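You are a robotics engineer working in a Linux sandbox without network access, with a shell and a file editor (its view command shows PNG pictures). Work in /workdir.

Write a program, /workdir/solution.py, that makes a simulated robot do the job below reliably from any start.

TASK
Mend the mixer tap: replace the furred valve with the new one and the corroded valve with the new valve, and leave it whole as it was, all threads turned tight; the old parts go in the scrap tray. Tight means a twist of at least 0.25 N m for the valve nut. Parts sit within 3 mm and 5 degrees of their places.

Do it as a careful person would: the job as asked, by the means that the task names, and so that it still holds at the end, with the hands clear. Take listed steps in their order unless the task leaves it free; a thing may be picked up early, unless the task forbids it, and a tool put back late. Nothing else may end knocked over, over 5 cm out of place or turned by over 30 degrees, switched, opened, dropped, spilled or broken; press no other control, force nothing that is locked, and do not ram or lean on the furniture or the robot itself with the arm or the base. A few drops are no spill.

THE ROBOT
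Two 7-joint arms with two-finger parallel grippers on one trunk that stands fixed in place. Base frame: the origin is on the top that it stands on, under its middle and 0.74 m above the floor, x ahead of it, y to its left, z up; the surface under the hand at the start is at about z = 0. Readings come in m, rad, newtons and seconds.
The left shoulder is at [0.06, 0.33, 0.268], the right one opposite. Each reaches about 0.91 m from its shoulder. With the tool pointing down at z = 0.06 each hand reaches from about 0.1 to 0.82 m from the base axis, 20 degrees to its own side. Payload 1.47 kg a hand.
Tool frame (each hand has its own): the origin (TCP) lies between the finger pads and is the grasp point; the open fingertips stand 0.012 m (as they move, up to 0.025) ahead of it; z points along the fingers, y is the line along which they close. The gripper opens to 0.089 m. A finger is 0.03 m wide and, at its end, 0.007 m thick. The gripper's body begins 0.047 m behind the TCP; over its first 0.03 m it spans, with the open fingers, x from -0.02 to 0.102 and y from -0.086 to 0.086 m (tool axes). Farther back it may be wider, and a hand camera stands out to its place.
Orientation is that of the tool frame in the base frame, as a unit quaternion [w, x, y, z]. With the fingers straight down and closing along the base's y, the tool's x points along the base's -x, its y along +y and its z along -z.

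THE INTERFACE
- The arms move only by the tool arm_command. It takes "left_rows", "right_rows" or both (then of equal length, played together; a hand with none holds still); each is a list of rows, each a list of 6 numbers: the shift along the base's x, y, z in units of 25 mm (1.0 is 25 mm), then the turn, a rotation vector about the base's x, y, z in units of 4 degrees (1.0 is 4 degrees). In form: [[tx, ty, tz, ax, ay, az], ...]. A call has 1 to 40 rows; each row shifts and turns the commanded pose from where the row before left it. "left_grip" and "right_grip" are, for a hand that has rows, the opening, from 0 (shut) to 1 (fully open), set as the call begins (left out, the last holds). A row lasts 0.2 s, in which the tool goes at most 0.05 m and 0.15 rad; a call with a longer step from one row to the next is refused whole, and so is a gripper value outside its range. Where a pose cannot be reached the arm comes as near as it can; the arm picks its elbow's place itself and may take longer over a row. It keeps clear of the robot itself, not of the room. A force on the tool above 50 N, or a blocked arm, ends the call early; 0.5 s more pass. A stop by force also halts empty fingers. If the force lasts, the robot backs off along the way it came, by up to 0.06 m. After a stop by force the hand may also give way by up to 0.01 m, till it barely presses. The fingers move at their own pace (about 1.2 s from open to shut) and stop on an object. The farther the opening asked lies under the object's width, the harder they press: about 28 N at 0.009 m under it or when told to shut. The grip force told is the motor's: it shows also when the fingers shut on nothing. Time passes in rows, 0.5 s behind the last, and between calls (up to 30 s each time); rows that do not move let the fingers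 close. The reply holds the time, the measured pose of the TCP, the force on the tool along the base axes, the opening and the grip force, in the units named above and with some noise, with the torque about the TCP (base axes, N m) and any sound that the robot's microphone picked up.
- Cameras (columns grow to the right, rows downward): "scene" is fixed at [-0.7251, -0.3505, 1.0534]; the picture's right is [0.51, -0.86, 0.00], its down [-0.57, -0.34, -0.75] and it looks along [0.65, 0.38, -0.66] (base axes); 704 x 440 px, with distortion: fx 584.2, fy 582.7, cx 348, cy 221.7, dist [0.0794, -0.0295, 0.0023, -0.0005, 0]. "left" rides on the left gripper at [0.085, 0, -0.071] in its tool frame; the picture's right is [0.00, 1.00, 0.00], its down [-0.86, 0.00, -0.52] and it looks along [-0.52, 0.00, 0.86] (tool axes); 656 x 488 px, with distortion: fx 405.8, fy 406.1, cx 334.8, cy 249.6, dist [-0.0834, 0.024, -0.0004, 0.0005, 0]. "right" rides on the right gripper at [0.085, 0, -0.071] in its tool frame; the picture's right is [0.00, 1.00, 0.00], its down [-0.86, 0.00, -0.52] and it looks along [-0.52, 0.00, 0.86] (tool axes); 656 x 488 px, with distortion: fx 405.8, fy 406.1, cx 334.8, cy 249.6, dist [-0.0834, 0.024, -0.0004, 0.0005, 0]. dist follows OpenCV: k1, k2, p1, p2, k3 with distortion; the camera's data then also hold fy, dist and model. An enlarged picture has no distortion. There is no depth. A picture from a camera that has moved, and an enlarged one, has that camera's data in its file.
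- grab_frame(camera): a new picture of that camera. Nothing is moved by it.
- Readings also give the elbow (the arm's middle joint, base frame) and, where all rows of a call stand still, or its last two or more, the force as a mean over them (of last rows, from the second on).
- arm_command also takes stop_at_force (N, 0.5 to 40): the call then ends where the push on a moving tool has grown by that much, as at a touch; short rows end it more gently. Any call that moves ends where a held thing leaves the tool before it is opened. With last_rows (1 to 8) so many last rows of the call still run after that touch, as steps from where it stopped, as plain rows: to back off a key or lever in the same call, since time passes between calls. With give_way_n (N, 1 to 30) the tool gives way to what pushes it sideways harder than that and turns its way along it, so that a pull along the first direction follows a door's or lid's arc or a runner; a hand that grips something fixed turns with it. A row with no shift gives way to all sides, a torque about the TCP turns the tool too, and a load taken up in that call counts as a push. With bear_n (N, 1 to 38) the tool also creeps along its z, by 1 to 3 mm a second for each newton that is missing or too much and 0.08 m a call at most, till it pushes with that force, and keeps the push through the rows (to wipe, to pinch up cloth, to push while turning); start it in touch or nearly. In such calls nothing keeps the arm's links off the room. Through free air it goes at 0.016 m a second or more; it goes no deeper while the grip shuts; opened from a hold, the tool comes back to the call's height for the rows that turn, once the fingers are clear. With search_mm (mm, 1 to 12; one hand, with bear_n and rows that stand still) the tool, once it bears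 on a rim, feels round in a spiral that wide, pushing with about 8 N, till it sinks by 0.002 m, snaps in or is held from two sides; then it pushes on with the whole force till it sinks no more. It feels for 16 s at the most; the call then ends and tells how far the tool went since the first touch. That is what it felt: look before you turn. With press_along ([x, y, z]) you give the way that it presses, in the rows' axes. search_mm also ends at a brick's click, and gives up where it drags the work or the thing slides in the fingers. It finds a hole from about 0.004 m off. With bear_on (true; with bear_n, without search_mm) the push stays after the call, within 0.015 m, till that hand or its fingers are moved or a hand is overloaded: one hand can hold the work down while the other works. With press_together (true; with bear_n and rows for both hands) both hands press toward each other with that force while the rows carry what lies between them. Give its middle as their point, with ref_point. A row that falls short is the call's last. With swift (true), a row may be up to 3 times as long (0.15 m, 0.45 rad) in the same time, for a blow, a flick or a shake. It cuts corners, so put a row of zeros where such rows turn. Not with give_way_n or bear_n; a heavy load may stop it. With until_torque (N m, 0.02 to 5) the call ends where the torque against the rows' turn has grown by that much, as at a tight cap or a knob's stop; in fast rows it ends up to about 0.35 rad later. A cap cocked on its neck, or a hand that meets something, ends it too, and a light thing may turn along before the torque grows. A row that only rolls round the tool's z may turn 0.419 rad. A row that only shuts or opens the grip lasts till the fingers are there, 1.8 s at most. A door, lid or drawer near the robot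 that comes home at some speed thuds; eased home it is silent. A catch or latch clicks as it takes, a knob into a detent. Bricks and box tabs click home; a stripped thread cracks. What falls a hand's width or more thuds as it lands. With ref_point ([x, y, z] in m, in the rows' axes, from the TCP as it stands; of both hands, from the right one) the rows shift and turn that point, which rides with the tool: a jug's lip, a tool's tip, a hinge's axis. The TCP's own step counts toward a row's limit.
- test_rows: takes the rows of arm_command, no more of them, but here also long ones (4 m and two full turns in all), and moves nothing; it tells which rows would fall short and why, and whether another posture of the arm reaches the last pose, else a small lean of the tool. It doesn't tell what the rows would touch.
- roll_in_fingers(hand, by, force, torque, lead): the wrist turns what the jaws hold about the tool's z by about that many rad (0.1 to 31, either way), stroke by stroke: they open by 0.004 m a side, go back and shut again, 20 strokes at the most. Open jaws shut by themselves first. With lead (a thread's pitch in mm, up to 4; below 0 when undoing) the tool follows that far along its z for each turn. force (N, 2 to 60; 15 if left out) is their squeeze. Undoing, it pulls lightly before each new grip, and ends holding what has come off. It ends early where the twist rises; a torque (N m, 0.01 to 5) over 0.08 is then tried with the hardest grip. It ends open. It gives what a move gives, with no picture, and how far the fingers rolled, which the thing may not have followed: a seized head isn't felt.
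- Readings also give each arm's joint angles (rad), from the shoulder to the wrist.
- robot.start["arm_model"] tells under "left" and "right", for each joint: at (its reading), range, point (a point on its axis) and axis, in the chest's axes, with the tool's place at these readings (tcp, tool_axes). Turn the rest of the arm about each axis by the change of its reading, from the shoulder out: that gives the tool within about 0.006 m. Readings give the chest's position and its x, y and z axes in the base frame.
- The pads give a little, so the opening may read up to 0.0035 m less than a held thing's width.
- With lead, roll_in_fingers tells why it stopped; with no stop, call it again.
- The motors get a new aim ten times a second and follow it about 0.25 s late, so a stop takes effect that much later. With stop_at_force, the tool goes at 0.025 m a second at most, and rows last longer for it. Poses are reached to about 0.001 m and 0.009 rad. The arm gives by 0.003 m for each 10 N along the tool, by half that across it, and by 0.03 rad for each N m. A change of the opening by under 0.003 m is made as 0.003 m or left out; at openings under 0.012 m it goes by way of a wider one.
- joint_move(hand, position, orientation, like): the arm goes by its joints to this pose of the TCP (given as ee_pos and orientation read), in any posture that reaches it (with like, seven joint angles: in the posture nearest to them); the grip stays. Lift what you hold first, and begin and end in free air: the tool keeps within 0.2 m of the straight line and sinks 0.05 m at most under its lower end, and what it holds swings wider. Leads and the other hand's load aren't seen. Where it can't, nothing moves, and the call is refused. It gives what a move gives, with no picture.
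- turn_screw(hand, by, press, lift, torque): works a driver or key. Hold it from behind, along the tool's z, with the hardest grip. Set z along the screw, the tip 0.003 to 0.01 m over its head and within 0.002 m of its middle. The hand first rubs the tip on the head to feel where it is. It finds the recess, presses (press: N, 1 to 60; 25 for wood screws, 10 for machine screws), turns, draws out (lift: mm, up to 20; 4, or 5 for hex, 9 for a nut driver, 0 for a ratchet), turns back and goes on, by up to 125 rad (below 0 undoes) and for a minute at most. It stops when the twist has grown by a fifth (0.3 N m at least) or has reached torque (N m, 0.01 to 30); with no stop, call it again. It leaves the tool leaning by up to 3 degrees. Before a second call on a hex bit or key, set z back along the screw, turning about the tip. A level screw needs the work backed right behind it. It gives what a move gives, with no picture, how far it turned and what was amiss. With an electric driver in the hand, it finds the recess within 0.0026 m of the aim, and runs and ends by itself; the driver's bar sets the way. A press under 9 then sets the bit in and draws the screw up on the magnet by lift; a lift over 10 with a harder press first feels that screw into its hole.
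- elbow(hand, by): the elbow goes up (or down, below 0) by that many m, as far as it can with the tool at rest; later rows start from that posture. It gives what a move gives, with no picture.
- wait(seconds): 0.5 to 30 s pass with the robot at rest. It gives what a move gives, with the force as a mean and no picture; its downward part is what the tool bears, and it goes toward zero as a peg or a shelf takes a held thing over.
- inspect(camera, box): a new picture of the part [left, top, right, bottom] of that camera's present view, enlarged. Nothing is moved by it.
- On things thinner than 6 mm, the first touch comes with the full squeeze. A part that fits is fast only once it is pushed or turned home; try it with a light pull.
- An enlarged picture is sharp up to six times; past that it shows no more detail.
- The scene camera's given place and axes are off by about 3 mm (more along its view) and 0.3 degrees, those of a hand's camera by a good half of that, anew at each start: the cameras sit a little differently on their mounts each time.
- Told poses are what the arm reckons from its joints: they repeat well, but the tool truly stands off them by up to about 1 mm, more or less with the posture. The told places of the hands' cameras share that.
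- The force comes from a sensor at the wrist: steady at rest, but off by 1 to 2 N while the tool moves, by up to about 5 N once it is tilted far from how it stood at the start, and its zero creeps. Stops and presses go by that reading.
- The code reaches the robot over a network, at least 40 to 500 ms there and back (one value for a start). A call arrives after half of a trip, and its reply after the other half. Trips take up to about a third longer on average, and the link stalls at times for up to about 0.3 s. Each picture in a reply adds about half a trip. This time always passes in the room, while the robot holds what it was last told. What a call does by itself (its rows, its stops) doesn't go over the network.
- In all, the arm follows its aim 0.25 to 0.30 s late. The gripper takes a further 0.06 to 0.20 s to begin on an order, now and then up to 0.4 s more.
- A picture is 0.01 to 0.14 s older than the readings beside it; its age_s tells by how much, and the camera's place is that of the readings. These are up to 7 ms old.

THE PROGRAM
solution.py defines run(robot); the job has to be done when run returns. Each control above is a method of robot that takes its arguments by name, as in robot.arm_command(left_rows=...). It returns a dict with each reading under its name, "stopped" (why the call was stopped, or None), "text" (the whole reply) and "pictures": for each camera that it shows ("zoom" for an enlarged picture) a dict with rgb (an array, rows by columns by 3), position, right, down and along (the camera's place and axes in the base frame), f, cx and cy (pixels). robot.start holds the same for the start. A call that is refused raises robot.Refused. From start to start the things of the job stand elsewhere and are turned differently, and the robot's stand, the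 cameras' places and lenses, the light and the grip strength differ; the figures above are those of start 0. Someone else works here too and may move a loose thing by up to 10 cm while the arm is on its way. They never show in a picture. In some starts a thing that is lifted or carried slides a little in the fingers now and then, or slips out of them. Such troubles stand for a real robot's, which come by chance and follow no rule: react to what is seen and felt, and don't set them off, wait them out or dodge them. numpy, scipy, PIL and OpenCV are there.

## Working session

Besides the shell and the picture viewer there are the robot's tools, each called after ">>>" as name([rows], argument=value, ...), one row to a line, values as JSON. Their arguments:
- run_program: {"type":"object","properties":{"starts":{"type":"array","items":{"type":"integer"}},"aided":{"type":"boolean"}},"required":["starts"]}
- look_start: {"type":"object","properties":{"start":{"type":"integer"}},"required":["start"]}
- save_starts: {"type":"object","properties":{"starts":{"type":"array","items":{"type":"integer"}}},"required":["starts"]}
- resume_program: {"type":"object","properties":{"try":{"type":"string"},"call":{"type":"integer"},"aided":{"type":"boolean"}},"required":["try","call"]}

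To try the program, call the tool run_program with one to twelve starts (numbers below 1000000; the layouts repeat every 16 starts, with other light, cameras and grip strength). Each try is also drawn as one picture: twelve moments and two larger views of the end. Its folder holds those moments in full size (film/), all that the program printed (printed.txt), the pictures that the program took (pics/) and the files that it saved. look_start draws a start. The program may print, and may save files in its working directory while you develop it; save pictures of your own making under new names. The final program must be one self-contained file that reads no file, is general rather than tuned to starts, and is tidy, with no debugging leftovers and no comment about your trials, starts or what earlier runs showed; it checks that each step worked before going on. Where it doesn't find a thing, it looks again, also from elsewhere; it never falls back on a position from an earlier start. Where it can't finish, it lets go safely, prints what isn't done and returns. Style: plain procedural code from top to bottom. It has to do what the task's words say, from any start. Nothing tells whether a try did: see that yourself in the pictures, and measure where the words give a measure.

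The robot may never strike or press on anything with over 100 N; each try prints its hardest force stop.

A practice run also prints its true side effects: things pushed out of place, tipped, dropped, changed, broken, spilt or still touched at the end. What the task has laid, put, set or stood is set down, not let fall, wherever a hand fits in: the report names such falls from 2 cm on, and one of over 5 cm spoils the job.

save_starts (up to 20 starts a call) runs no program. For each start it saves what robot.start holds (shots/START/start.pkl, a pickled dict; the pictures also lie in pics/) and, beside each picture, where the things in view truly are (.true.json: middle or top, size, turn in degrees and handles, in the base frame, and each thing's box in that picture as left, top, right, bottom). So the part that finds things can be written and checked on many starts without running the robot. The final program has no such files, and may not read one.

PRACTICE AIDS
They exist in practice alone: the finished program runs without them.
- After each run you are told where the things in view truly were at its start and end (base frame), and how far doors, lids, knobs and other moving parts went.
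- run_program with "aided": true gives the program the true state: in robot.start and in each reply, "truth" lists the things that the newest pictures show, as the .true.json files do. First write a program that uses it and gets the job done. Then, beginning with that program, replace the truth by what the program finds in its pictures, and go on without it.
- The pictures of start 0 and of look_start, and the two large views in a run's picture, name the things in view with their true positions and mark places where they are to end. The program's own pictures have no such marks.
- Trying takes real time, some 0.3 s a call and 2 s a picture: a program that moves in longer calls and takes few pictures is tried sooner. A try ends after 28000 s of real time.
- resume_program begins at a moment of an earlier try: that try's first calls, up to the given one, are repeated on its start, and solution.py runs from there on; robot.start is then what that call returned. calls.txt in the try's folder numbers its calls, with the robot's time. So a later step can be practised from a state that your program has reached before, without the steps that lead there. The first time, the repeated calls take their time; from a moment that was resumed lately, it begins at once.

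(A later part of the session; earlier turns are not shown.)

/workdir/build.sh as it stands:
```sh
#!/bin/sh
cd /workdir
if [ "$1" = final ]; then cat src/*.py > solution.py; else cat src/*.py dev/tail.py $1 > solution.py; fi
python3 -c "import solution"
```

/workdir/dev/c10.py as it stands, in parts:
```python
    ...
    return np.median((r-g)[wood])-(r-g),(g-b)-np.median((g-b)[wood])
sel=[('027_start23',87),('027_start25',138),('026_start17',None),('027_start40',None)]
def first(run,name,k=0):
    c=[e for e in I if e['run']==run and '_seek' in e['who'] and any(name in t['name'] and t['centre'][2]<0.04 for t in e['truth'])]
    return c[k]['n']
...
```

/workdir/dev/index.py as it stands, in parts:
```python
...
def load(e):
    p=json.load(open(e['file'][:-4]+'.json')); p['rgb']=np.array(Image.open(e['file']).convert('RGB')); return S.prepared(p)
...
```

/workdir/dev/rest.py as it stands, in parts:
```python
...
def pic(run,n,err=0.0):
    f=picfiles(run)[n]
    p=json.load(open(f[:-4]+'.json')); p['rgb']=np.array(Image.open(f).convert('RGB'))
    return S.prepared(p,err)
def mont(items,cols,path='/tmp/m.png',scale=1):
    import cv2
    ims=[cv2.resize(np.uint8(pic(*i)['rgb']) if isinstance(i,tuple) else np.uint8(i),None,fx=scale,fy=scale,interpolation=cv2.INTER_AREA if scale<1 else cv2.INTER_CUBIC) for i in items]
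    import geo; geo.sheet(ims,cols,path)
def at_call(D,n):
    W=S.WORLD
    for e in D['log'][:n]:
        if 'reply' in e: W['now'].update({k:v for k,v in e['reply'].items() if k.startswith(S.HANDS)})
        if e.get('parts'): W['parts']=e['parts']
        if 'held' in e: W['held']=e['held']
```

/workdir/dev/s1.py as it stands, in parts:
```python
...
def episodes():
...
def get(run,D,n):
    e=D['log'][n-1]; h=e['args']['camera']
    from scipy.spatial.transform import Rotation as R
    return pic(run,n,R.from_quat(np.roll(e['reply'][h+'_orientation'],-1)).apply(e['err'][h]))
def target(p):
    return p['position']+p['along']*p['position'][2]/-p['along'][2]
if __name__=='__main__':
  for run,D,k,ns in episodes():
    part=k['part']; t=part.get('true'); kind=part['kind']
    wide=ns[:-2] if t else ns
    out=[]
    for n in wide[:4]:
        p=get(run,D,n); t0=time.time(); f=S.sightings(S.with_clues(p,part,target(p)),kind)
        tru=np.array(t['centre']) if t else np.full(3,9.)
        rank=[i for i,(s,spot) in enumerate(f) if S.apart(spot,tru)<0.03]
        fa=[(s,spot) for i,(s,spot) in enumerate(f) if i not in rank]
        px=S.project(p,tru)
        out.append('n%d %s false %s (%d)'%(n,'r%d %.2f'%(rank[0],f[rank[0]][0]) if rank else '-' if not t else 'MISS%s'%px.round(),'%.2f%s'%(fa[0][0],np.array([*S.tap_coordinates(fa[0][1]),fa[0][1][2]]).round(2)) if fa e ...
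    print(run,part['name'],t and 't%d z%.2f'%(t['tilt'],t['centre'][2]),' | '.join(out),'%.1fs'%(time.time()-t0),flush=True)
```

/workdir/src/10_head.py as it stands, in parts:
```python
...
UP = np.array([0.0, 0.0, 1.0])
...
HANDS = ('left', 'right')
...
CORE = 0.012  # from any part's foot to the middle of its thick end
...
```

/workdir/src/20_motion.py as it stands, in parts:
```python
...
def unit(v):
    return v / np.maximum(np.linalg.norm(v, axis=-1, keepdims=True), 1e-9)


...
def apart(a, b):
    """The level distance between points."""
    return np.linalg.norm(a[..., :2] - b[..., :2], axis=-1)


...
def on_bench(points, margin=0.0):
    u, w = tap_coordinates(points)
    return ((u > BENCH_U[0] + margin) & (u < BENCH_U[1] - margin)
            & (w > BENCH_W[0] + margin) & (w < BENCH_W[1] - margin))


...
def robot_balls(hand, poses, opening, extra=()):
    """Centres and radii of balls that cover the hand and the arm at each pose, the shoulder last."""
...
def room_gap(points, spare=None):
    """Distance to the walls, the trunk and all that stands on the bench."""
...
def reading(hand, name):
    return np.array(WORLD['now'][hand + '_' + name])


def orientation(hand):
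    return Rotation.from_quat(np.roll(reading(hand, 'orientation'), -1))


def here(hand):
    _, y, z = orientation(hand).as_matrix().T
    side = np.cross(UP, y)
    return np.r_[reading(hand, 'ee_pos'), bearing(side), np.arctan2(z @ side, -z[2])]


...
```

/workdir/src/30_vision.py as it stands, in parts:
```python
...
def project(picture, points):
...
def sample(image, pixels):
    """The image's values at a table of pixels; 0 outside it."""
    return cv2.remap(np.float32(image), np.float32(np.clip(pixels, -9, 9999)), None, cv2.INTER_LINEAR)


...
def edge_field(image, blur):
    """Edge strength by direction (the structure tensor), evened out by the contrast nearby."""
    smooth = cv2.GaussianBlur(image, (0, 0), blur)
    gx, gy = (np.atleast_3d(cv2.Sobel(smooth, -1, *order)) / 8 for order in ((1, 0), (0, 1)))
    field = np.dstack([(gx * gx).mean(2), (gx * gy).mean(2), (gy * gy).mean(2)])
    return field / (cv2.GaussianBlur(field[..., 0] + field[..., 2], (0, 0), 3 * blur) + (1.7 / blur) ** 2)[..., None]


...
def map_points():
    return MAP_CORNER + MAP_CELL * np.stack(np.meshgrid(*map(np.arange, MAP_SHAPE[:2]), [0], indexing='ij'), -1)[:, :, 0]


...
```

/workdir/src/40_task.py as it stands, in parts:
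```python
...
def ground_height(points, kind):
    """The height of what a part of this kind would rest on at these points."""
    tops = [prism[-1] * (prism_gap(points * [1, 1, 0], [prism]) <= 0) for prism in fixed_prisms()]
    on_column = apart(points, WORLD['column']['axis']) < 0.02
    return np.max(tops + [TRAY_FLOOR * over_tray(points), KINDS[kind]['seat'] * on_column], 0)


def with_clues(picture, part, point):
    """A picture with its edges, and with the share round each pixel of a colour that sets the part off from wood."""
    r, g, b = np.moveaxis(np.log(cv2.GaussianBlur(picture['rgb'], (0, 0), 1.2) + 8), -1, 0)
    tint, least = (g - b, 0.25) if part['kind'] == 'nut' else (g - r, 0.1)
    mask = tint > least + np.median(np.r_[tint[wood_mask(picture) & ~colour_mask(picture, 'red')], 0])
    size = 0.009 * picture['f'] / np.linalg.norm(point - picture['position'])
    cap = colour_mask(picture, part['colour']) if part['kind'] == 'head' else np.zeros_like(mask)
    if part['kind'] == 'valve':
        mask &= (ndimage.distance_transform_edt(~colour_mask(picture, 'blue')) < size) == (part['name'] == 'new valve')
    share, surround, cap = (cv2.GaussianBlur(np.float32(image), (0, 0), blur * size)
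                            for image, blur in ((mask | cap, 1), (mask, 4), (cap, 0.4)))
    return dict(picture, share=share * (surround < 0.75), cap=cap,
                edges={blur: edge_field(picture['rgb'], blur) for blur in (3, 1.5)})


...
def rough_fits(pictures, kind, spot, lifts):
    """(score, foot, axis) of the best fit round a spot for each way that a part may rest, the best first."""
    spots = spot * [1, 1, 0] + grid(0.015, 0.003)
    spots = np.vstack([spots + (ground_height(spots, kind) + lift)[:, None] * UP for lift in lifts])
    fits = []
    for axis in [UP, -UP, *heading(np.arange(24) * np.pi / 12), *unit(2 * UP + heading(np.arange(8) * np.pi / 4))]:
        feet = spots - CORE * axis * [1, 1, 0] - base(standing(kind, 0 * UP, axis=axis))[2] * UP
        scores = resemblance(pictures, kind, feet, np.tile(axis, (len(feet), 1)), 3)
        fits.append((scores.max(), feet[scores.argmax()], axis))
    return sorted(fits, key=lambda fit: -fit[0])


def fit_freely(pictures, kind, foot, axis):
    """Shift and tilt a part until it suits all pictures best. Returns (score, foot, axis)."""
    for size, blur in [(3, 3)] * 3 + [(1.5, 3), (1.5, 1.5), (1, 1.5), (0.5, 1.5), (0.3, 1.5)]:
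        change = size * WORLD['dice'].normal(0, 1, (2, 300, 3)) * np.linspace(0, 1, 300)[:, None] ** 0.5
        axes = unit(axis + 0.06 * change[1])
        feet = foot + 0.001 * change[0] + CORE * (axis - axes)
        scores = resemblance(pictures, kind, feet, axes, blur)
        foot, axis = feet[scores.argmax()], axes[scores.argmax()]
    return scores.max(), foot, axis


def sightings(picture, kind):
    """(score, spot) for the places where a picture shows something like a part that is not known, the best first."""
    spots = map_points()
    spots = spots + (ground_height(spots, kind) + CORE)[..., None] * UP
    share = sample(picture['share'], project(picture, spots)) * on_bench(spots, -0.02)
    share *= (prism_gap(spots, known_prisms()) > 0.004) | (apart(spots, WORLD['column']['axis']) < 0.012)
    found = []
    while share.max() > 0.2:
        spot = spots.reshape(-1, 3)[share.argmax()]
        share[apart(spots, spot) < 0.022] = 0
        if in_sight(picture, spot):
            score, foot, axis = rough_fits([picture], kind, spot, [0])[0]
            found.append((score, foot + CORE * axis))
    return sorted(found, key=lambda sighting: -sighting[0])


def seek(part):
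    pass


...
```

```bash
cd /workdir/dev && python3 - <<'EOF'
s=open('s1.py').read()
s=s.replace("""    from scipy.spatial.transform import Rotation as R
    return pic(run,n,R.from_quat(np.roll(e['reply'][h+'_orientation'],-1)).apply(e['err'][h]))""","""    at_call(D,n)
    return pic(run,n,S.orientation(h).apply(e['err'][h]))""")
open('s1.py','w').write(s)
EOF
timeout 570 python3 s1.py 2>&1 | sed 's/_start/_/; s/  */ /g'
```

```text
026_17 hot nut None n115 - false 0.87[-0.09 0. 0.12] (3) 0.6s
026_17 hot nut t0 z0.01 n146 r0 1.10 false (4) | n149 r0 1.05 false (2) 0.5s
026_17 hot valve t23 z0.14 n167 r0 0.59 false 0.50[0.05 0.03 0.08] (61) | n170 r27 0.44 false 0.63[-0.24 -0.07 0.02] (113) 16.4s
026_17 hot valve t0 z0.03 n202 r1 0.61 false 0.62[-0.28 0.1 0.05] (58) | n213 r0 0.72 false 0.63[0.01 0.03 0.08] (109) 16.0s
026_17 new valve t0 z0.03 n277 r0 0.99 false (2) | n280 r0 0.55 false 0.46[-0.37 0.02 0.02] (4) 0.7s
026_17 hot shroud None n379 - false 1.10[-0.09 0. 0.11] (51) 7.0s
026_17 hot shroud t31 z0.14 n437 r0 0.82 false 0.78[-0.04 0.01 0.12] (55) | n440 r46 0.66 false 1.06[-0.54 0.16 0.02] (180) 28.8s
026_17 hot shroud t0 z0.01 n502 r4 0.78 false 0.86[-0.43 0.18 0.02] (74) | n505 r2 0.86 false 0.96[-0.13 -0.09 0.02] (108) 16.3s
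026_19 hot head t0 z0.02 n66 r0 1.19 false 0.64[-0.24 0. 0.02] (86) | n69 r4 0.91 false 0.93[0.3 0.07 0.03] (173) 21.0s
026_22 hot head t180 z0.02 n66 r0 1.08 false 0.63[-0.24 0. 0.02] (77) | n69 r0 0.89 false 0.81[-0.25 -0.1 0.02] (115) 12.7s
026_22 hot shroud t0 z0.01 n99 r3 0.79 false 0.84[-0.11 -0.25 0.02] (58) | n102 r26 0.71 false 1.03[-0.04 0. 0.12] (114) 16.7s
026_22 new valve t0 z0.03 n181 r0 0.53 false 0.39[ 0.09 -0.04 0.08] (3) | n184 r2 0.59 false 0.72[-0.15 -0.09 0.01] (5) 0.7s
026_22 hot head t180 z0.02 n282 r2 0.75 false 0.81[-0.17 0.03 0.04] (74) | n290 r16 0.68 false 0.86[-0.61 0.13 0.02] (154) 15.0s
026_22 hot head t90 z0.02 n332 r3 0.70 false 0.89[-0.17 -0.01 0.04] (74) | n335 r0 0.77 false 0.67[-0.35 0.41 0.02] (78) 8.1s
026_22 hot head t90 z0.02 n367 r0 0.71 false 0.65[-0.02 0.16 0.02] (57) | n383 r10 0.63 false 0.69[-0.35 0.11 0.02] (112) 11.1s
026_22 hot head t90 z0.02 n404 r0 0.69 false 0.63[-0.02 0.16 0.02] (65) | n412 r0 0.75 false 0.71[-0.24 -0. 0.02] (120) 11.5s
026_22 hot head t90 z0.02 n436 r0 0.65 false 0.64[-0.02 0.16 0.02] (58) | n447 r34 0.47 false 0.68[-0.47 0.16 0.02] (103) 10.7s
026_22 hot head t90 z0.02 n470 r0 0.68 false 0.67[-0.34 0.17 0.02] (62) | n478 r0 0.78 false 0.71[-0.46 0.25 0.02] (130) 13.5s
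026_22 hot head t90 z0.02 n504 r0 0.69 false 0.67[-0.02 0.16 0.02] (64) | n512 r2 0.77 false 0.79[-0.17 0. 0.04] (126) 11.9s
026_22 hot head t90 z0.02 n535 r0 0.68 false 0.67[-0.02 0.16 0.02] (60) | n538 r12 0.69 false 0.91[-0.58 0.05 0.02] (122) 10.7s
026_22 hot head t90 z0.02 n562 r0 0.67 false 0.64[-0.34 0.17 0.02] (58) | n576 r0 0.76 false 0.72[-0.26 0.43 0.02] (105) 10.6s
026_22 hot head t90 z0.02 n601 r0 0.67 false 0.62[-0.02 0.16 0.02] (55) | n604 r12 0.76 false 0.89[-0.22 0.45 0.02] (122) 12.7s
026_22 hot head t90 z0.02 n631 r0 0.68 false 0.63[-0.34 0.16 0.02] (61) | n637 r21 0.58 false 0.74[-0.39 0.18 0.02] (79) 9.4s
026_22 hot head t90 z0.02 n662 r0 0.69 false 0.64[-0.02 0.16 0.02] (62) | n670 r2 0.77 false 0.90[-0.17 0.02 0.04] (129) 14.8s
026_22 hot head t90 z0.02 n697 r0 0.68 false 0.66[-0.02 0.16 0.02] (64) | n708 r21 0.55 false 0.71[-0.51 0.25 0.02] (112) 13.2s
026_22 hot head t90 z0.02 n732 r0 0.67 false 0.65[-0.34 0.16 0.02] (60) | n740 r9 0.68 false 0.80[-0.14 0.03 0.09] (121) 13.6s
026_43 hot valve t13 z0.14 n133 r0 0.65 false 0.48[-0.05 -0. 0.15] (58) | n136 r11 0.50 false 0.54[-0.16 -0.2 0.01] (96) 14.4s
026_43 hot valve t0 z0.04 n187 r0 0.98 false 0.56[ 0.33 -0.24 0.01] (98) | n193 r2 0.53 false 0.58[ 0.21 -0.14 0.03] (118) 19.7s
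026_48 hot head t0 z0.02 n88 r0 1.00 false 0.60[-0.01 0.33 0.02] (35) | n91 r6 0.92 false 0.97[-0.48 0.25 0.02] (148) 18.5s
026_48 hot shroud t0 z0.01 n127 r0 1.26 false 0.81[-0.19 0. 0.02] (46) | n130 r21 0.84 false 1.06[-0.51 0.32 0.02] (144) 21.5s
```

```bash
cd /workdir/dev && cat > s2.py <<'EOF'
from s1 import *
import cv2
want={('026_start17',170),('026_start17',440),('026_start19',69),('026_start22',447),('026_start43',193),('026_start48',130)}
ims=[]
for run,D,k,ns in episodes():
    for n in ns:
        if (run,n) in want:
            p=get(run,D,n); c=S.with_clues(p,k['part'],target(p)); im=np.uint8(p['rgb']).copy()
            sh=np.uint8(np.dstack([c['share']*255]*3))
            cv2.circle(im,tuple(S.project(p,np.array(k['part']['true']['centre'])).astype(int)),30,(0,255,0),1)
            ims+=[im,sh]
    if len(ims)==12: break
mont(ims,4,scale=0.62)
EOF
python3 s2.py
```

```text
(no output)
```

View /tmp/m.png

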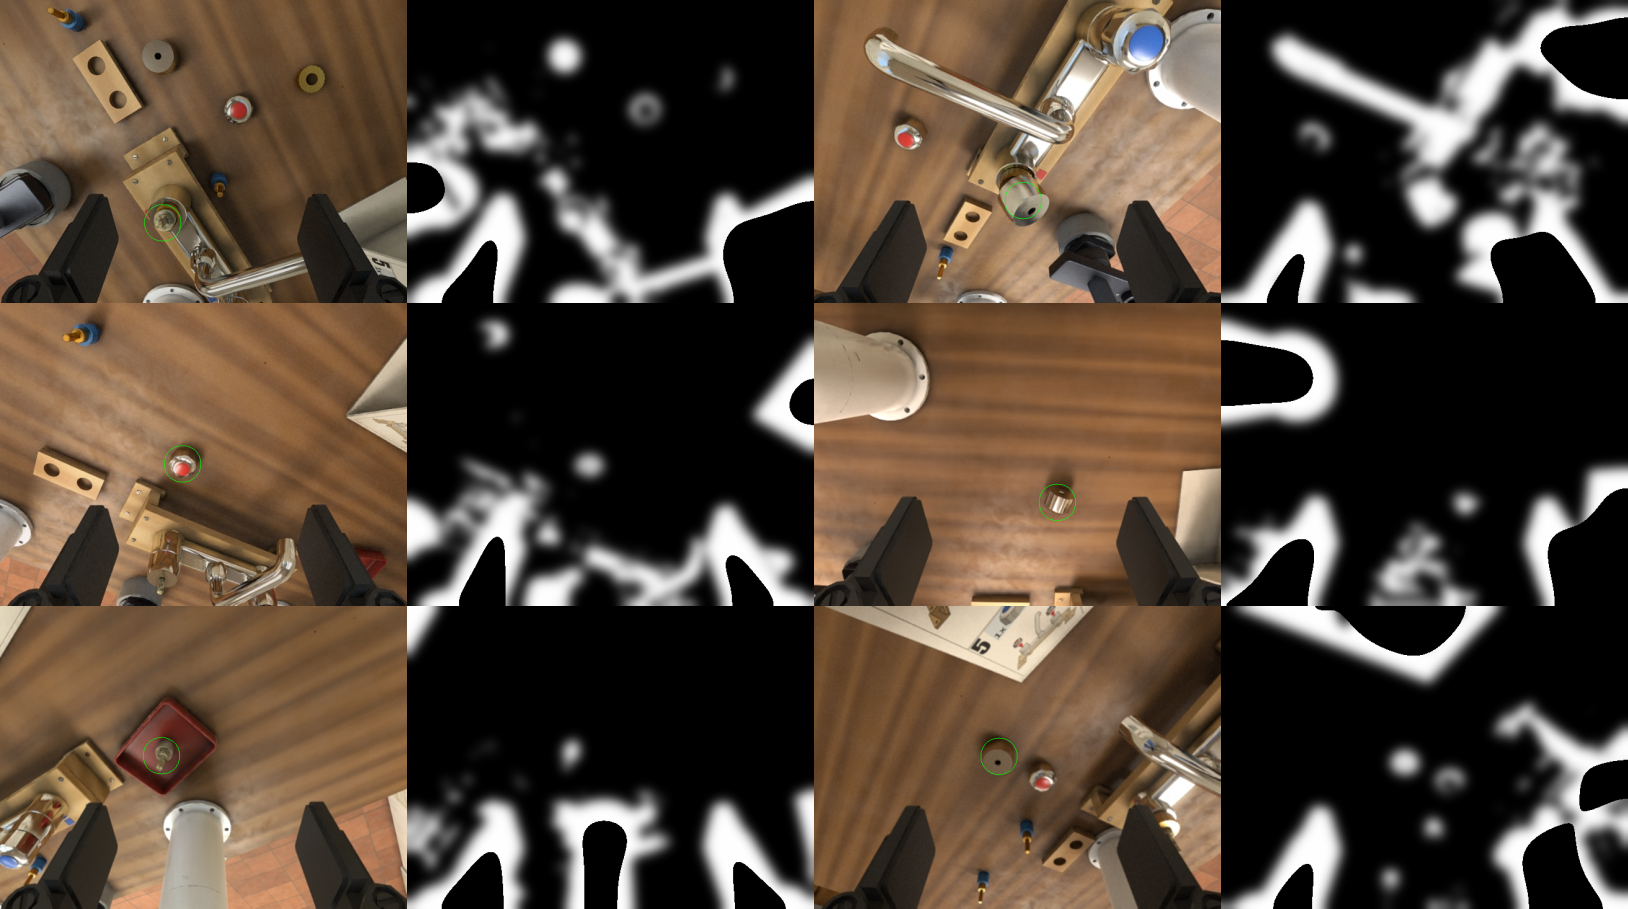

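```bash
cd /workdir && python3 - <<'EOF'
s=open('src/40_task.py').read()
s=s.replace("""    share, surround, cap = (cv2.GaussianBlur(np.float32(image), (0, 0), blur * size)
                            for image, blur in ((mask | cap, 1), (mask, 4), (cap, 0.4)))
    return dict(picture, share=share * (surround < 0.75), cap=cap,
                edges={blur: edge_field(picture['rgb'], blur) for blur in (3, 1.5)})
""","""    return dict(picture, share=cv2.GaussianBlur(np.float32(mask | cap), (0, 0), size),
                cap=cv2.GaussianBlur(np.float32(cap), (0, 0), 0.4 * size),
                edges={'rough': edge_field(picture['rgb'], size / 5), 'fine': edge_field(picture['rgb'], 0.5 + size / 17)})
""")
s=s.replace("np.tile(axis, (len(feet), 1)), 3)","np.tile(axis, (len(feet), 1)), 'rough')")
s=s.replace("[(3, 3)] * 3 + [(1.5, 3), (1.5, 1.5), (1, 1.5), (0.5, 1.5), (0.3, 1.5)]","zip((3, 3, 3, 1.5, 1.5, 1, 0.5, 0.3), ['rough'] * 4 + ['fine'] * 4)")
a=s.index("def sightings(picture, kind):"); b=s.index("def seek(part)")
s=s[:a]+'''def unhidden(picture, points):
    """Which of these points are near enough and in the picture, with neither the robot nor a known thing before them."""
    eye, pixels = picture['position'], project(picture, points)
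    seen = (((pixels > 8) & (pixels < np.array(picture['rgb'].shape[1::-1]) - 8)).all(-1)
            & (apart(points, eye) < 0.4) & on_bench(points))
    for hand in HANDS:
        centres, radii, _ = robot_balls(hand, here(hand)[None], reading(hand, 'opening'))
        for ray, radius in zip(centres[0] - eye, radii + 0.003):
            if np.linalg.norm(ray) > radius + 0.005:
                seen &= np.linalg.norm(np.cross(unit(points - eye), ray), axis=-1) + (unit(points - eye) @ ray < 0) > radius
    seen[seen] = room_gap(np.linspace(points[seen], eye, 24)).min(0) > 0.003
    return seen


def sightings(picture, kind):
    """(score, spot) for the lone patches of a part's colour where the picture should show the ground, the best first."""
    spots = map_points() + (ground_height(map_points(), kind) + CORE)[..., None] * UP
    seen = unhidden(picture, spots)
    share = sample(picture['share'], project(picture, spots)) * seen
    contrast = share - 1.5 * ndimage.uniform_filter(share, 11) / (ndimage.uniform_filter(np.float32(seen), 11) + 0.01)
    found = []
    while contrast.max() > 0.15 and len(found) < 12:
        spot, loneness = spots.reshape(-1, 3)[contrast.argmax()], contrast.max()
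        contrast[apart(spots, spot) < 0.03] = 0
        score, foot, axis = fit_freely([picture], kind, *rough_fits([picture], kind, spot, [0])[0][1:])
        found.append((score, foot + CORE * axis, loneness, spot))
    return sorted(found, key=lambda sighting: -sighting[0])


'''+s[b:]
open('src/40_task.py','w').write(s)
t=open('dev/s1.py').read()
a=t.index("if __name__")
t=t[:a]+'''if __name__=='__main__':
  R=[]
  for run,D,k,ns in episodes():
    part=k['part']; t=part.get('true'); kind=part['kind']
    if run=='026_start22' and ns[0]>420 or int(run[:3])%2!=int(sys.argv[1]): continue
    wide=ns[:-2] if t else ns
    out=[]
    for n in wide[:4]:
        p=get(run,D,n); t0=time.time(); f=S.sightings(S.with_clues(p,part,target(p)),kind)
        tru=np.array(t['centre']) if t else np.full(3,9.)
        rank=[i for i,x in enumerate(f) if S.apart(x[3],tru)<0.035]
        fa=[x for i,x in enumerate(f) if i not in rank]
        px=S.project(p,tru); R+=[(run,n,kind,i in rank,*x) for i,x in enumerate(f)]
        out.append('n%d %s F %s (%d)'%(n,'r%d %.2f/%.2f'%(rank[0],f[rank[0]][0],f[rank[0]][2]) if rank else '-' if not t else 'MISS%s'%px.round(),'%.2f/%.2f%s'%(fa[0][0],fa[0][2],S.project(p,fa[0][3]).round()) if fa else '',len(f)))
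    print(run,part['name'],t and 't%d z%.2f'%(t['tilt'],t['centre'][2]),' | '.join(out),'%.1fs'%(time.time()-t0),flush=True)
  pickle.dump(R,open('/tmp/s1_%s.pkl'%sys.argv[1],'wb'))
'''
open('dev/s1.py','w').write(t)
EOF
./build.sh final; cd dev; export OMP_NUM_THREADS=1 OPENBLAS_NUM_THREADS=1; (timeout 570 python3 s1.py 0 > /tmp/a0 2>&1 &  timeout 570 python3 s1.py 1 > /tmp/a1 2>&1; wait); cat /tmp/a0 /tmp/a1 | sed 's/_start/_/; s/  */ /g'
```

```text
026_17 hot nut None n115 - F 0.99/0.25[318. 217.] (2) 0.7s
026_17 hot nut t0 z0.01 n146 r0 1.49/0.48 F (1) | n149 r0 1.33/0.31 F (1) 0.6s
026_17 hot valve t23 z0.14 n167 r0 0.97/0.59 F 0.94/0.59[340. 326.] (12) | n170 MISS[262. 359.] F 0.73/0.39[194. 214.] (12) 3.1s
026_17 hot valve t0 z0.03 n202 r1 1.16/0.63 F 1.22/0.23[224. 402.] (12) | n213 r0 0.76/0.65 F 0.67/0.39[ 20. 103.] (12) 3.4s
026_17 new valve t0 z0.03 n277 r0 1.18/0.39 F (1) | n280 r1 0.76/0.54 F 0.80/0.25[532. 200.] (3) 1.1s
026_17 hot shroud None n379 - F 1.15/0.61[328. 174.] (12) 3.2s
026_17 hot shroud t31 z0.14 n437 r1 1.14/0.35 F 1.19/0.53[329. 161.] (12) | n440 MISS[338. 323.] F 1.25/0.45[123. 339.] (12) 3.3s
026_17 hot shroud t0 z0.01 n502 r0 1.33/0.70 F 1.18/0.39[416. 257.] (12) | n505 r1 1.03/0.64 F 1.20/0.38[ 82. 392.] (12) 3.7s
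026_19 hot head t0 z0.02 n66 r0 1.18/0.65 F 0.80/0.35[132. 197.] (12) | n69 r0 0.95/0.58 F 0.84/0.23[593. 126.] (12) 3.5s
026_22 hot head t180 z0.02 n66 r0 1.24/0.77 F 0.89/0.36[490. 100.] (12) | n69 r0 1.06/0.76 F 0.91/0.67[174. 11.] (12) 3.5s
026_22 hot shroud t0 z0.01 n99 r0 1.32/0.76 F 0.85/0.42[123. 338.] (12) | n102 r4 0.91/0.68 F 1.20/0.61[345. 8.] (12) 4.3s
026_22 new valve t0 z0.03 n181 r0 1.04/0.33 F 0.70/0.23[430. 213.] (3) | n184 r1 0.76/0.62 F 0.83/0.37[411. 152.] (3) 1.4s
026_22 hot head t180 z0.02 n282 r0 1.03/0.76 F 0.93/0.30[455. 383.] (12) | n290 r0 0.93/0.61 F 0.81/0.37[597. 114.] (12) 3.3s
026_22 hot head t90 z0.02 n332 r3 0.76/0.71 F 0.81/0.44[121. 343.] (11) | n335 r1 1.06/0.68 F 1.13/0.53[195. 205.] (12) 3.2s
026_22 hot head t90 z0.02 n367 r0 0.83/0.73 F 0.74/0.40[557. 231.] (12) | n383 r0 0.62/0.57 F 0.61/0.29[184. 351.] (12) 3.2s
026_22 hot head t90 z0.02 n404 r0 0.71/0.73 F 0.57/0.69[86. 80.] (12) | n412 r5 0.66/0.68 F 0.95/0.23[519. 53.] (12) 3.5s
026_43 hot valve t13 z0.14 n133 r3 0.75/0.21 F 0.83/0.64[286. 209.] (11) | n136 r7 0.32/0.42 F 0.59/0.37[183. 412.] (12) 4.1s
026_43 hot valve t0 z0.04 n187 r0 1.05/0.61 F 0.77/0.43[183. 353.] (12) | n193 r2 0.58/0.58 F 0.59/0.43[129. 318.] (12) 3.5s
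026_48 hot head t0 z0.02 n88 r0 1.16/0.67 F 0.85/0.17[627. 237.] (12) | n91 r0 1.03/0.62 F 0.73/0.63[180. 45.] (12) 3.1s
026_48 hot shroud t0 z0.01 n127 r0 1.41/0.75 F 1.11/0.17[542. 197.] (12) | n130 r4 1.00/0.65 F 1.18/0.59[309. 105.] (12) 4.0s
026_48 hot valve t0 z0.04 n236 r0 1.20/0.61 F 0.65/0.56[175. 293.] (12) | n251 r1 0.73/0.55 F 1.06/0.43[415. 281.] (12) 3.8s
026_48 new valve t90 z0.01 n289 r0 0.82/0.69 F (1) | n302 r0 0.94/0.71 F 0.69/0.36[215. 408.] (2) 1.0s
026_48 new valve t90 z0.01 n361 r0 0.78/0.70 F (1) | n364 r0 0.53/0.74 F 0.35/0.25[482. 111.] (3) 1.1s
026_48 new valve t90 z0.01 n403 r0 0.62/0.65 F 0.43/0.41[13. 70.] (2) | n406 r0 0.75/0.63 F (1) 0.7s
027_20 hot head None n74 - F 1.18/0.30[349. 219.] (12) 2.6s
027_20 hot shroud t180 z0.01 n131 r0 1.12/0.29 F 0.78/0.23[480. 418.] (12) | n144 r2 0.86/0.65 F 1.00/0.25[142. 309.] (12) 3.0s
027_20 hot nut t0 z0.01 n200 r0 1.49/0.49 F 0.56/0.32[35. 56.] (2) | n203 r0 1.23/0.53 F (2) 0.8s
027_20 hot valve None n232 - F 0.80/0.57[397. 258.] (12) 3.3s
027_20 cold shroud t0 z0.01 n558 r0 1.39/0.77 F 1.24/0.19[571. 248.] (7) | n561 r1 1.16/0.71 F 1.17/0.38[376. 131.] (12) 3.4s
027_20 cold valve None n619 - F 0.76/0.44[297. 319.] (12) 3.3s
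027_20 cold nut t0 z0.01 n699 r0 1.50/0.48 F (1) | n702 r0 1.26/0.54 F (2) 0.8s
027_20 cold nut t0 z0.01 n723 r0 1.45/0.48 F (1) | n726 r0 1.22/0.55 F 0.25/0.20[371. 374.] (2) 0.8s
027_23 hot head t153 z0.02 n63 r0 0.96/0.75 F 0.75/0.45[140. 305.] (9) | n66 r0 0.98/0.73 F 0.72/0.23[210. 437.] (11) 2.7s
027_23 hot shroud None n87 - F 1.21/0.26[308. 161.] (12) 3.5s
027_23 hot shroud None n104 - F 1.32/0.75[288. 251.] (9) 2.8s
027_23 hot shroud None n114 - F 1.26/0.62[333. 309.] (12) 4.3s
027_23 hot shroud None n124 - F 1.18/0.61[330. 326.] (12) 4.3s
027_25 hot head None n73 - F 1.22/0.37[373. 257.] (12) 3.3s
027_25 hot shroud t0 z0.21 n132 MISS[336. 249.] F 1.18/0.27[437. 279.] (8) | n135 MISS[262. 450.] F 1.13/0.35[205. 284.] (8) 2.8s
027_25 hot shroud t0 z0.21 n148 MISS[340. 252.] F 1.16/0.27[438. 282.] (9) | n151 MISS[364. 430.] F 1.17/0.38[285. 302.] (12) 4.1s
027_25 hot shroud t0 z0.21 n167 MISS[340. 253.] F 1.08/0.61[464. 216.] (9) | n170 MISS[382. 394.] F 1.04/0.31[266. 241.] (7) 2.5s
027_25 hot shroud t0 z0.21 n183 MISS[336. 254.] F 1.22/0.66[454. 457.] (12) | n186 MISS[245. 465.] F 1.13/0.35[196. 296.] (8) 2.8s
027_25 hot shroud t0 z0.21 n202 MISS[340. 253.] F 1.13/0.23[488. 419.] (10) | n205 MISS[464. 460.] F 1.17/0.36[376. 388.] (12) 4.5s
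027_25 hot shroud t0 z0.21 n218 MISS[338. 250.] F 0.89/0.61[460. 213.] (8) | n221 MISS[143. 438.] F 1.22/0.31[322. 155.] (12) 4.3s
027_25 hot shroud t0 z0.21 n234 MISS[338. 251.] F 1.26/0.23[478. 345.] (7) | n237 MISS[511. 400.] F 1.30/0.40[319. 369.] (12) 3.7s
027_25 hot shroud t0 z0.21 n250 MISS[337. 252.] F 1.25/0.66[455. 455.] (11) | n253 MISS[283. 452.] F 1.21/0.29[ 90. 391.] (9) 2.8s
027_25 hot shroud t0 z0.21 n266 MISS[339. 249.] F 1.12/0.61[462. 214.] (9) | n269 MISS[339. 425.] F 1.10/0.32[246. 264.] (9) 2.8s
027_25 hot shroud t0 z0.21 n282 MISS[338. 252.] F 1.28/0.39[429. 433.] (11) | n285 MISS[445. 475.] F 1.25/0.19[274. 376.] (12) 3.8s
027_25 hot shroud t0 z0.21 n301 MISS[338. 252.] F 1.17/0.27[436. 280.] (8) | n304 MISS[209. 466.] F 1.22/0.25[ 88. 392.] (7) 2.5s
027_25 hot shroud t0 z0.21 n317 MISS[337. 252.] F 1.28/0.39[428. 433.] (10) | n320 MISS[201. 446.] F 1.24/0.16[ 87. 389.] (6) 2.0s
027_25 hot shroud t0 z0.21 n333 MISS[337. 252.] F 1.25/0.39[429. 433.] (10) | n336 MISS[236. 464.] F 1.11/0.36[190. 294.] (11) 3.1s
027_25 hot shroud t0 z0.21 n352 MISS[338. 253.] F 1.27/0.38[429. 434.] (11) | n355 MISS[385. 413.] F 1.12/0.37[295. 291.] (12) 3.3s
027_28 hot shroud t0 z0.01 n88 r0 1.51/0.76 F 0.82/0.29[190. 411.] (11) | n93 r0 1.15/0.71 F 1.12/0.74[301. 164.] (12) 3.5s
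027_28 hot valve None n163 - F 0.86/0.40[328. 139.] (12) 3.3s
027_28 new valve t90 z0.01 n248 r1 0.69/0.68 F 0.72/0.31[527. 274.] (2) | n257 r1 0.53/0.61 F 0.65/0.51[147. 290.] (2) 0.8s
027_28 new valve t90 z0.01 n286 MISS[528. 399.] F (0) | n299 r0 0.86/0.74 F (1) 0.6s
027_28 hot nut None n396 - F 0.72/0.35[335. 282.] (1) 0.6s
027_28 hot head t0 z0.02 n506 r0 1.22/0.71 F 0.77/0.20[271. 476.] (10) | n509 r0 1.04/0.64 F 0.85/0.68[345. 143.] (12) 2.6s
027_28 cold head None n600 - F 1.29/0.47[300. 231.] (12) 2.5s
027_28 cold shroud None n649 - F 1.21/0.43[358. 294.] (12) 3.2s
027_28 cold shroud None n664 - F 1.23/0.39[382. 249.] (12) 2.9s
027_28 cold nut None n709 - F 0.99/0.23[369. 235.] (1) 0.5s
027_29 hot head None n56 - F 1.16/0.45[369. 260.] (12) 2.5s
027_29 hot shroud None n86 - F 1.05/0.53[325. 303.] (12) 2.8s
027_30 hot head None n59 - F 0.98/0.45[300. 241.] (12) 2.6s
027_30 hot head None n85 - F 1.20/0.40[363. 273.] (12) 2.6s
027_30 hot nut t0 z0.01 n165 r0 1.52/0.51 F (1) | n168 r0 1.18/0.57 F 0.61/0.26[450. 400.] (3) 0.9s
027_30 new valve None n220 - F 0.76/0.17[305. 25.] (3) 0.9s
027_30 new valve t90 z0.01 n237 r0 0.78/0.65 F (1) | n240 r0 0.43/0.57 F (1) 0.6s
027_40 hot head None n63 - F 1.17/0.37[325. 276.] (12) 2.5s
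027_40 hot shroud None n101 - F 1.35/0.61[329. 326.] (12) 3.1s
027_40 hot nut t0 z0.01 n153 r0 1.57/0.48 F (2) | n156 r0 1.30/0.53 F (1) 0.6s
027_40 hot valve t90 z0.01 n176 r4 0.62/0.20 F 0.89/0.25[334. 284.] (12) | n184 r0 0.91/0.45 F 0.82/0.59[223. 87.] (12) 2.9s
027_40 new valve None n293 - F 0.97/0.17[307. 265.] (3) 0.9s
027_40 hot head t0 z0.02 n414 r0 1.24/0.68 F 0.82/0.52[456. 273.] (9) | n417 r0 1.14/0.63 F 0.76/0.50[218. 444.] (12) 2.4s
027_40 hot head t0 z0.02 n440 r0 1.17/0.69 F 0.87/0.45[428. 335.] (11) | n443 r0 1.11/0.66 F 0.92/0.57[166. 267.] (12) 2.4s
027_40 cold head None n549 - F 1.29/0.51[371. 251.] (12) 2.3s
027_40 cold shroud None n609 - F 1.21/0.51[374. 197.] (12) 2.8s
027_40 cold shroud t31 z0.14 n624 r1 1.01/0.31 F 1.20/0.33[ 75. 350.] (12) | n632 r3 0.68/0.36 F 1.01/0.31[235. 414.] (12) 3.0s
027_40 cold nut None n724 - F 1.08/0.28[364. 273.] (2) 0.6s
027_40 cold valve None n751 - F 1.16/0.32[343. 287.] (12) 2.8s
027_53 hot head None n52 - F 1.28/0.45[354. 270.] (12) 2.3s
027_53 hot shroud None n83 - F 1.20/0.34[295. 277.] (12) 2.7s
027_53 hot nut t0 z0.01 n156 r0 1.47/0.48 F (1) | n159 r0 1.31/0.58 F (1) 0.5s
027_53 hot valve None n180 - F 0.99/0.43[473. 325.] (12) 2.9s
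027_53 new valve t90 z0.01 n260 r0 0.81/0.68 F (1) | n263 r0 0.69/0.65 F (2) 0.7s
027_53 cold head t90 z0.02 n474 MISS[-138. 351.] F 0.93/0.25[180. 109.] (12) | n482 r3 0.71/0.72 F 0.80/0.60[433. 326.] (9) 1.7s
027_53 cold shroud t31 z0.14 n532 r5 0.96/0.30 F 1.25/0.38[364. 192.] (12) | n535 MISS[457. 293.] F 1.15/0.60[331. 118.] (12) 3.0s
027_53 cold nut None n594 - F 1.00/0.35[364. 254.] (1) 0.5s
027_53 cold valve None n623 - F 0.57/0.68[307. 39.] (12) 3.0s
```

```bash
cd /workdir/dev && cat > s3.py <<'EOF'
from s1 import *
import cv2,collections
R=pickle.load(open('/tmp/s1_0.pkl','rb'))+pickle.load(open('/tmp/s1_1.pkl','rb'))
G=collections.defaultdict(list)
for r in R:
    if r[0] not in('027_start25',): G[r[:2]].append(r)
key=lambda r:r[4]*r[6]
ranks=[];T=[];F=[]
for k,v in G.items():
    v.sort(key=lambda r:-key(r)); t=[i for i,r in enumerate(v) if r[3] and r[5][2]<0.09]
    if t: ranks.append(t[0]); T.append(key(v[t[0]]))
    F+=[r for r in v if not r[3]]
print(collections.Counter(ranks),np.sort(T).round(2)[:14])
print(np.histogram([key(r) for r in F],[0,.1,.15,.2,.25,.3,.4,.5,.6,2])[0],len(G))
F.sort(key=lambda r:-key(r)); ims=[]
for r in F[:96:2]:
    p=pic(r[0],r[1]); im=np.uint8(p['rgb']).copy(); c=S.project(p,r[7]).astype(int)
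    cv2.circle(im,tuple(map(int,c)),3,(0,255,0),-1); cv2.circle(im,tuple(map(int,S.project(p,r[5]))),3,(255,0,255),-1)
    im=cv2.copyMakeBorder(im,90,90,90,90,0)[c[1]:c[1]+180,c[0]:c[0]+180].copy()
    cv2.putText(im,'%s %.2f %.2f'%(r[2],r[4],r[6]),(2,14),0,0.5,(255,255,0),1); ims.append(im)
mont(ims,8)
EOF
python3 s3.py
```

```text
Counter({0: 68, 1: 5, 2: 1, 7: 1, 6: 1, 3: 1}) [0.12 0.13 0.25 0.33 0.34 0.34 0.35 0.4  0.4  0.4  0.41 0.41 0.41 0.44]
[143 148 127 118  94 142  70  31  24] 117
```

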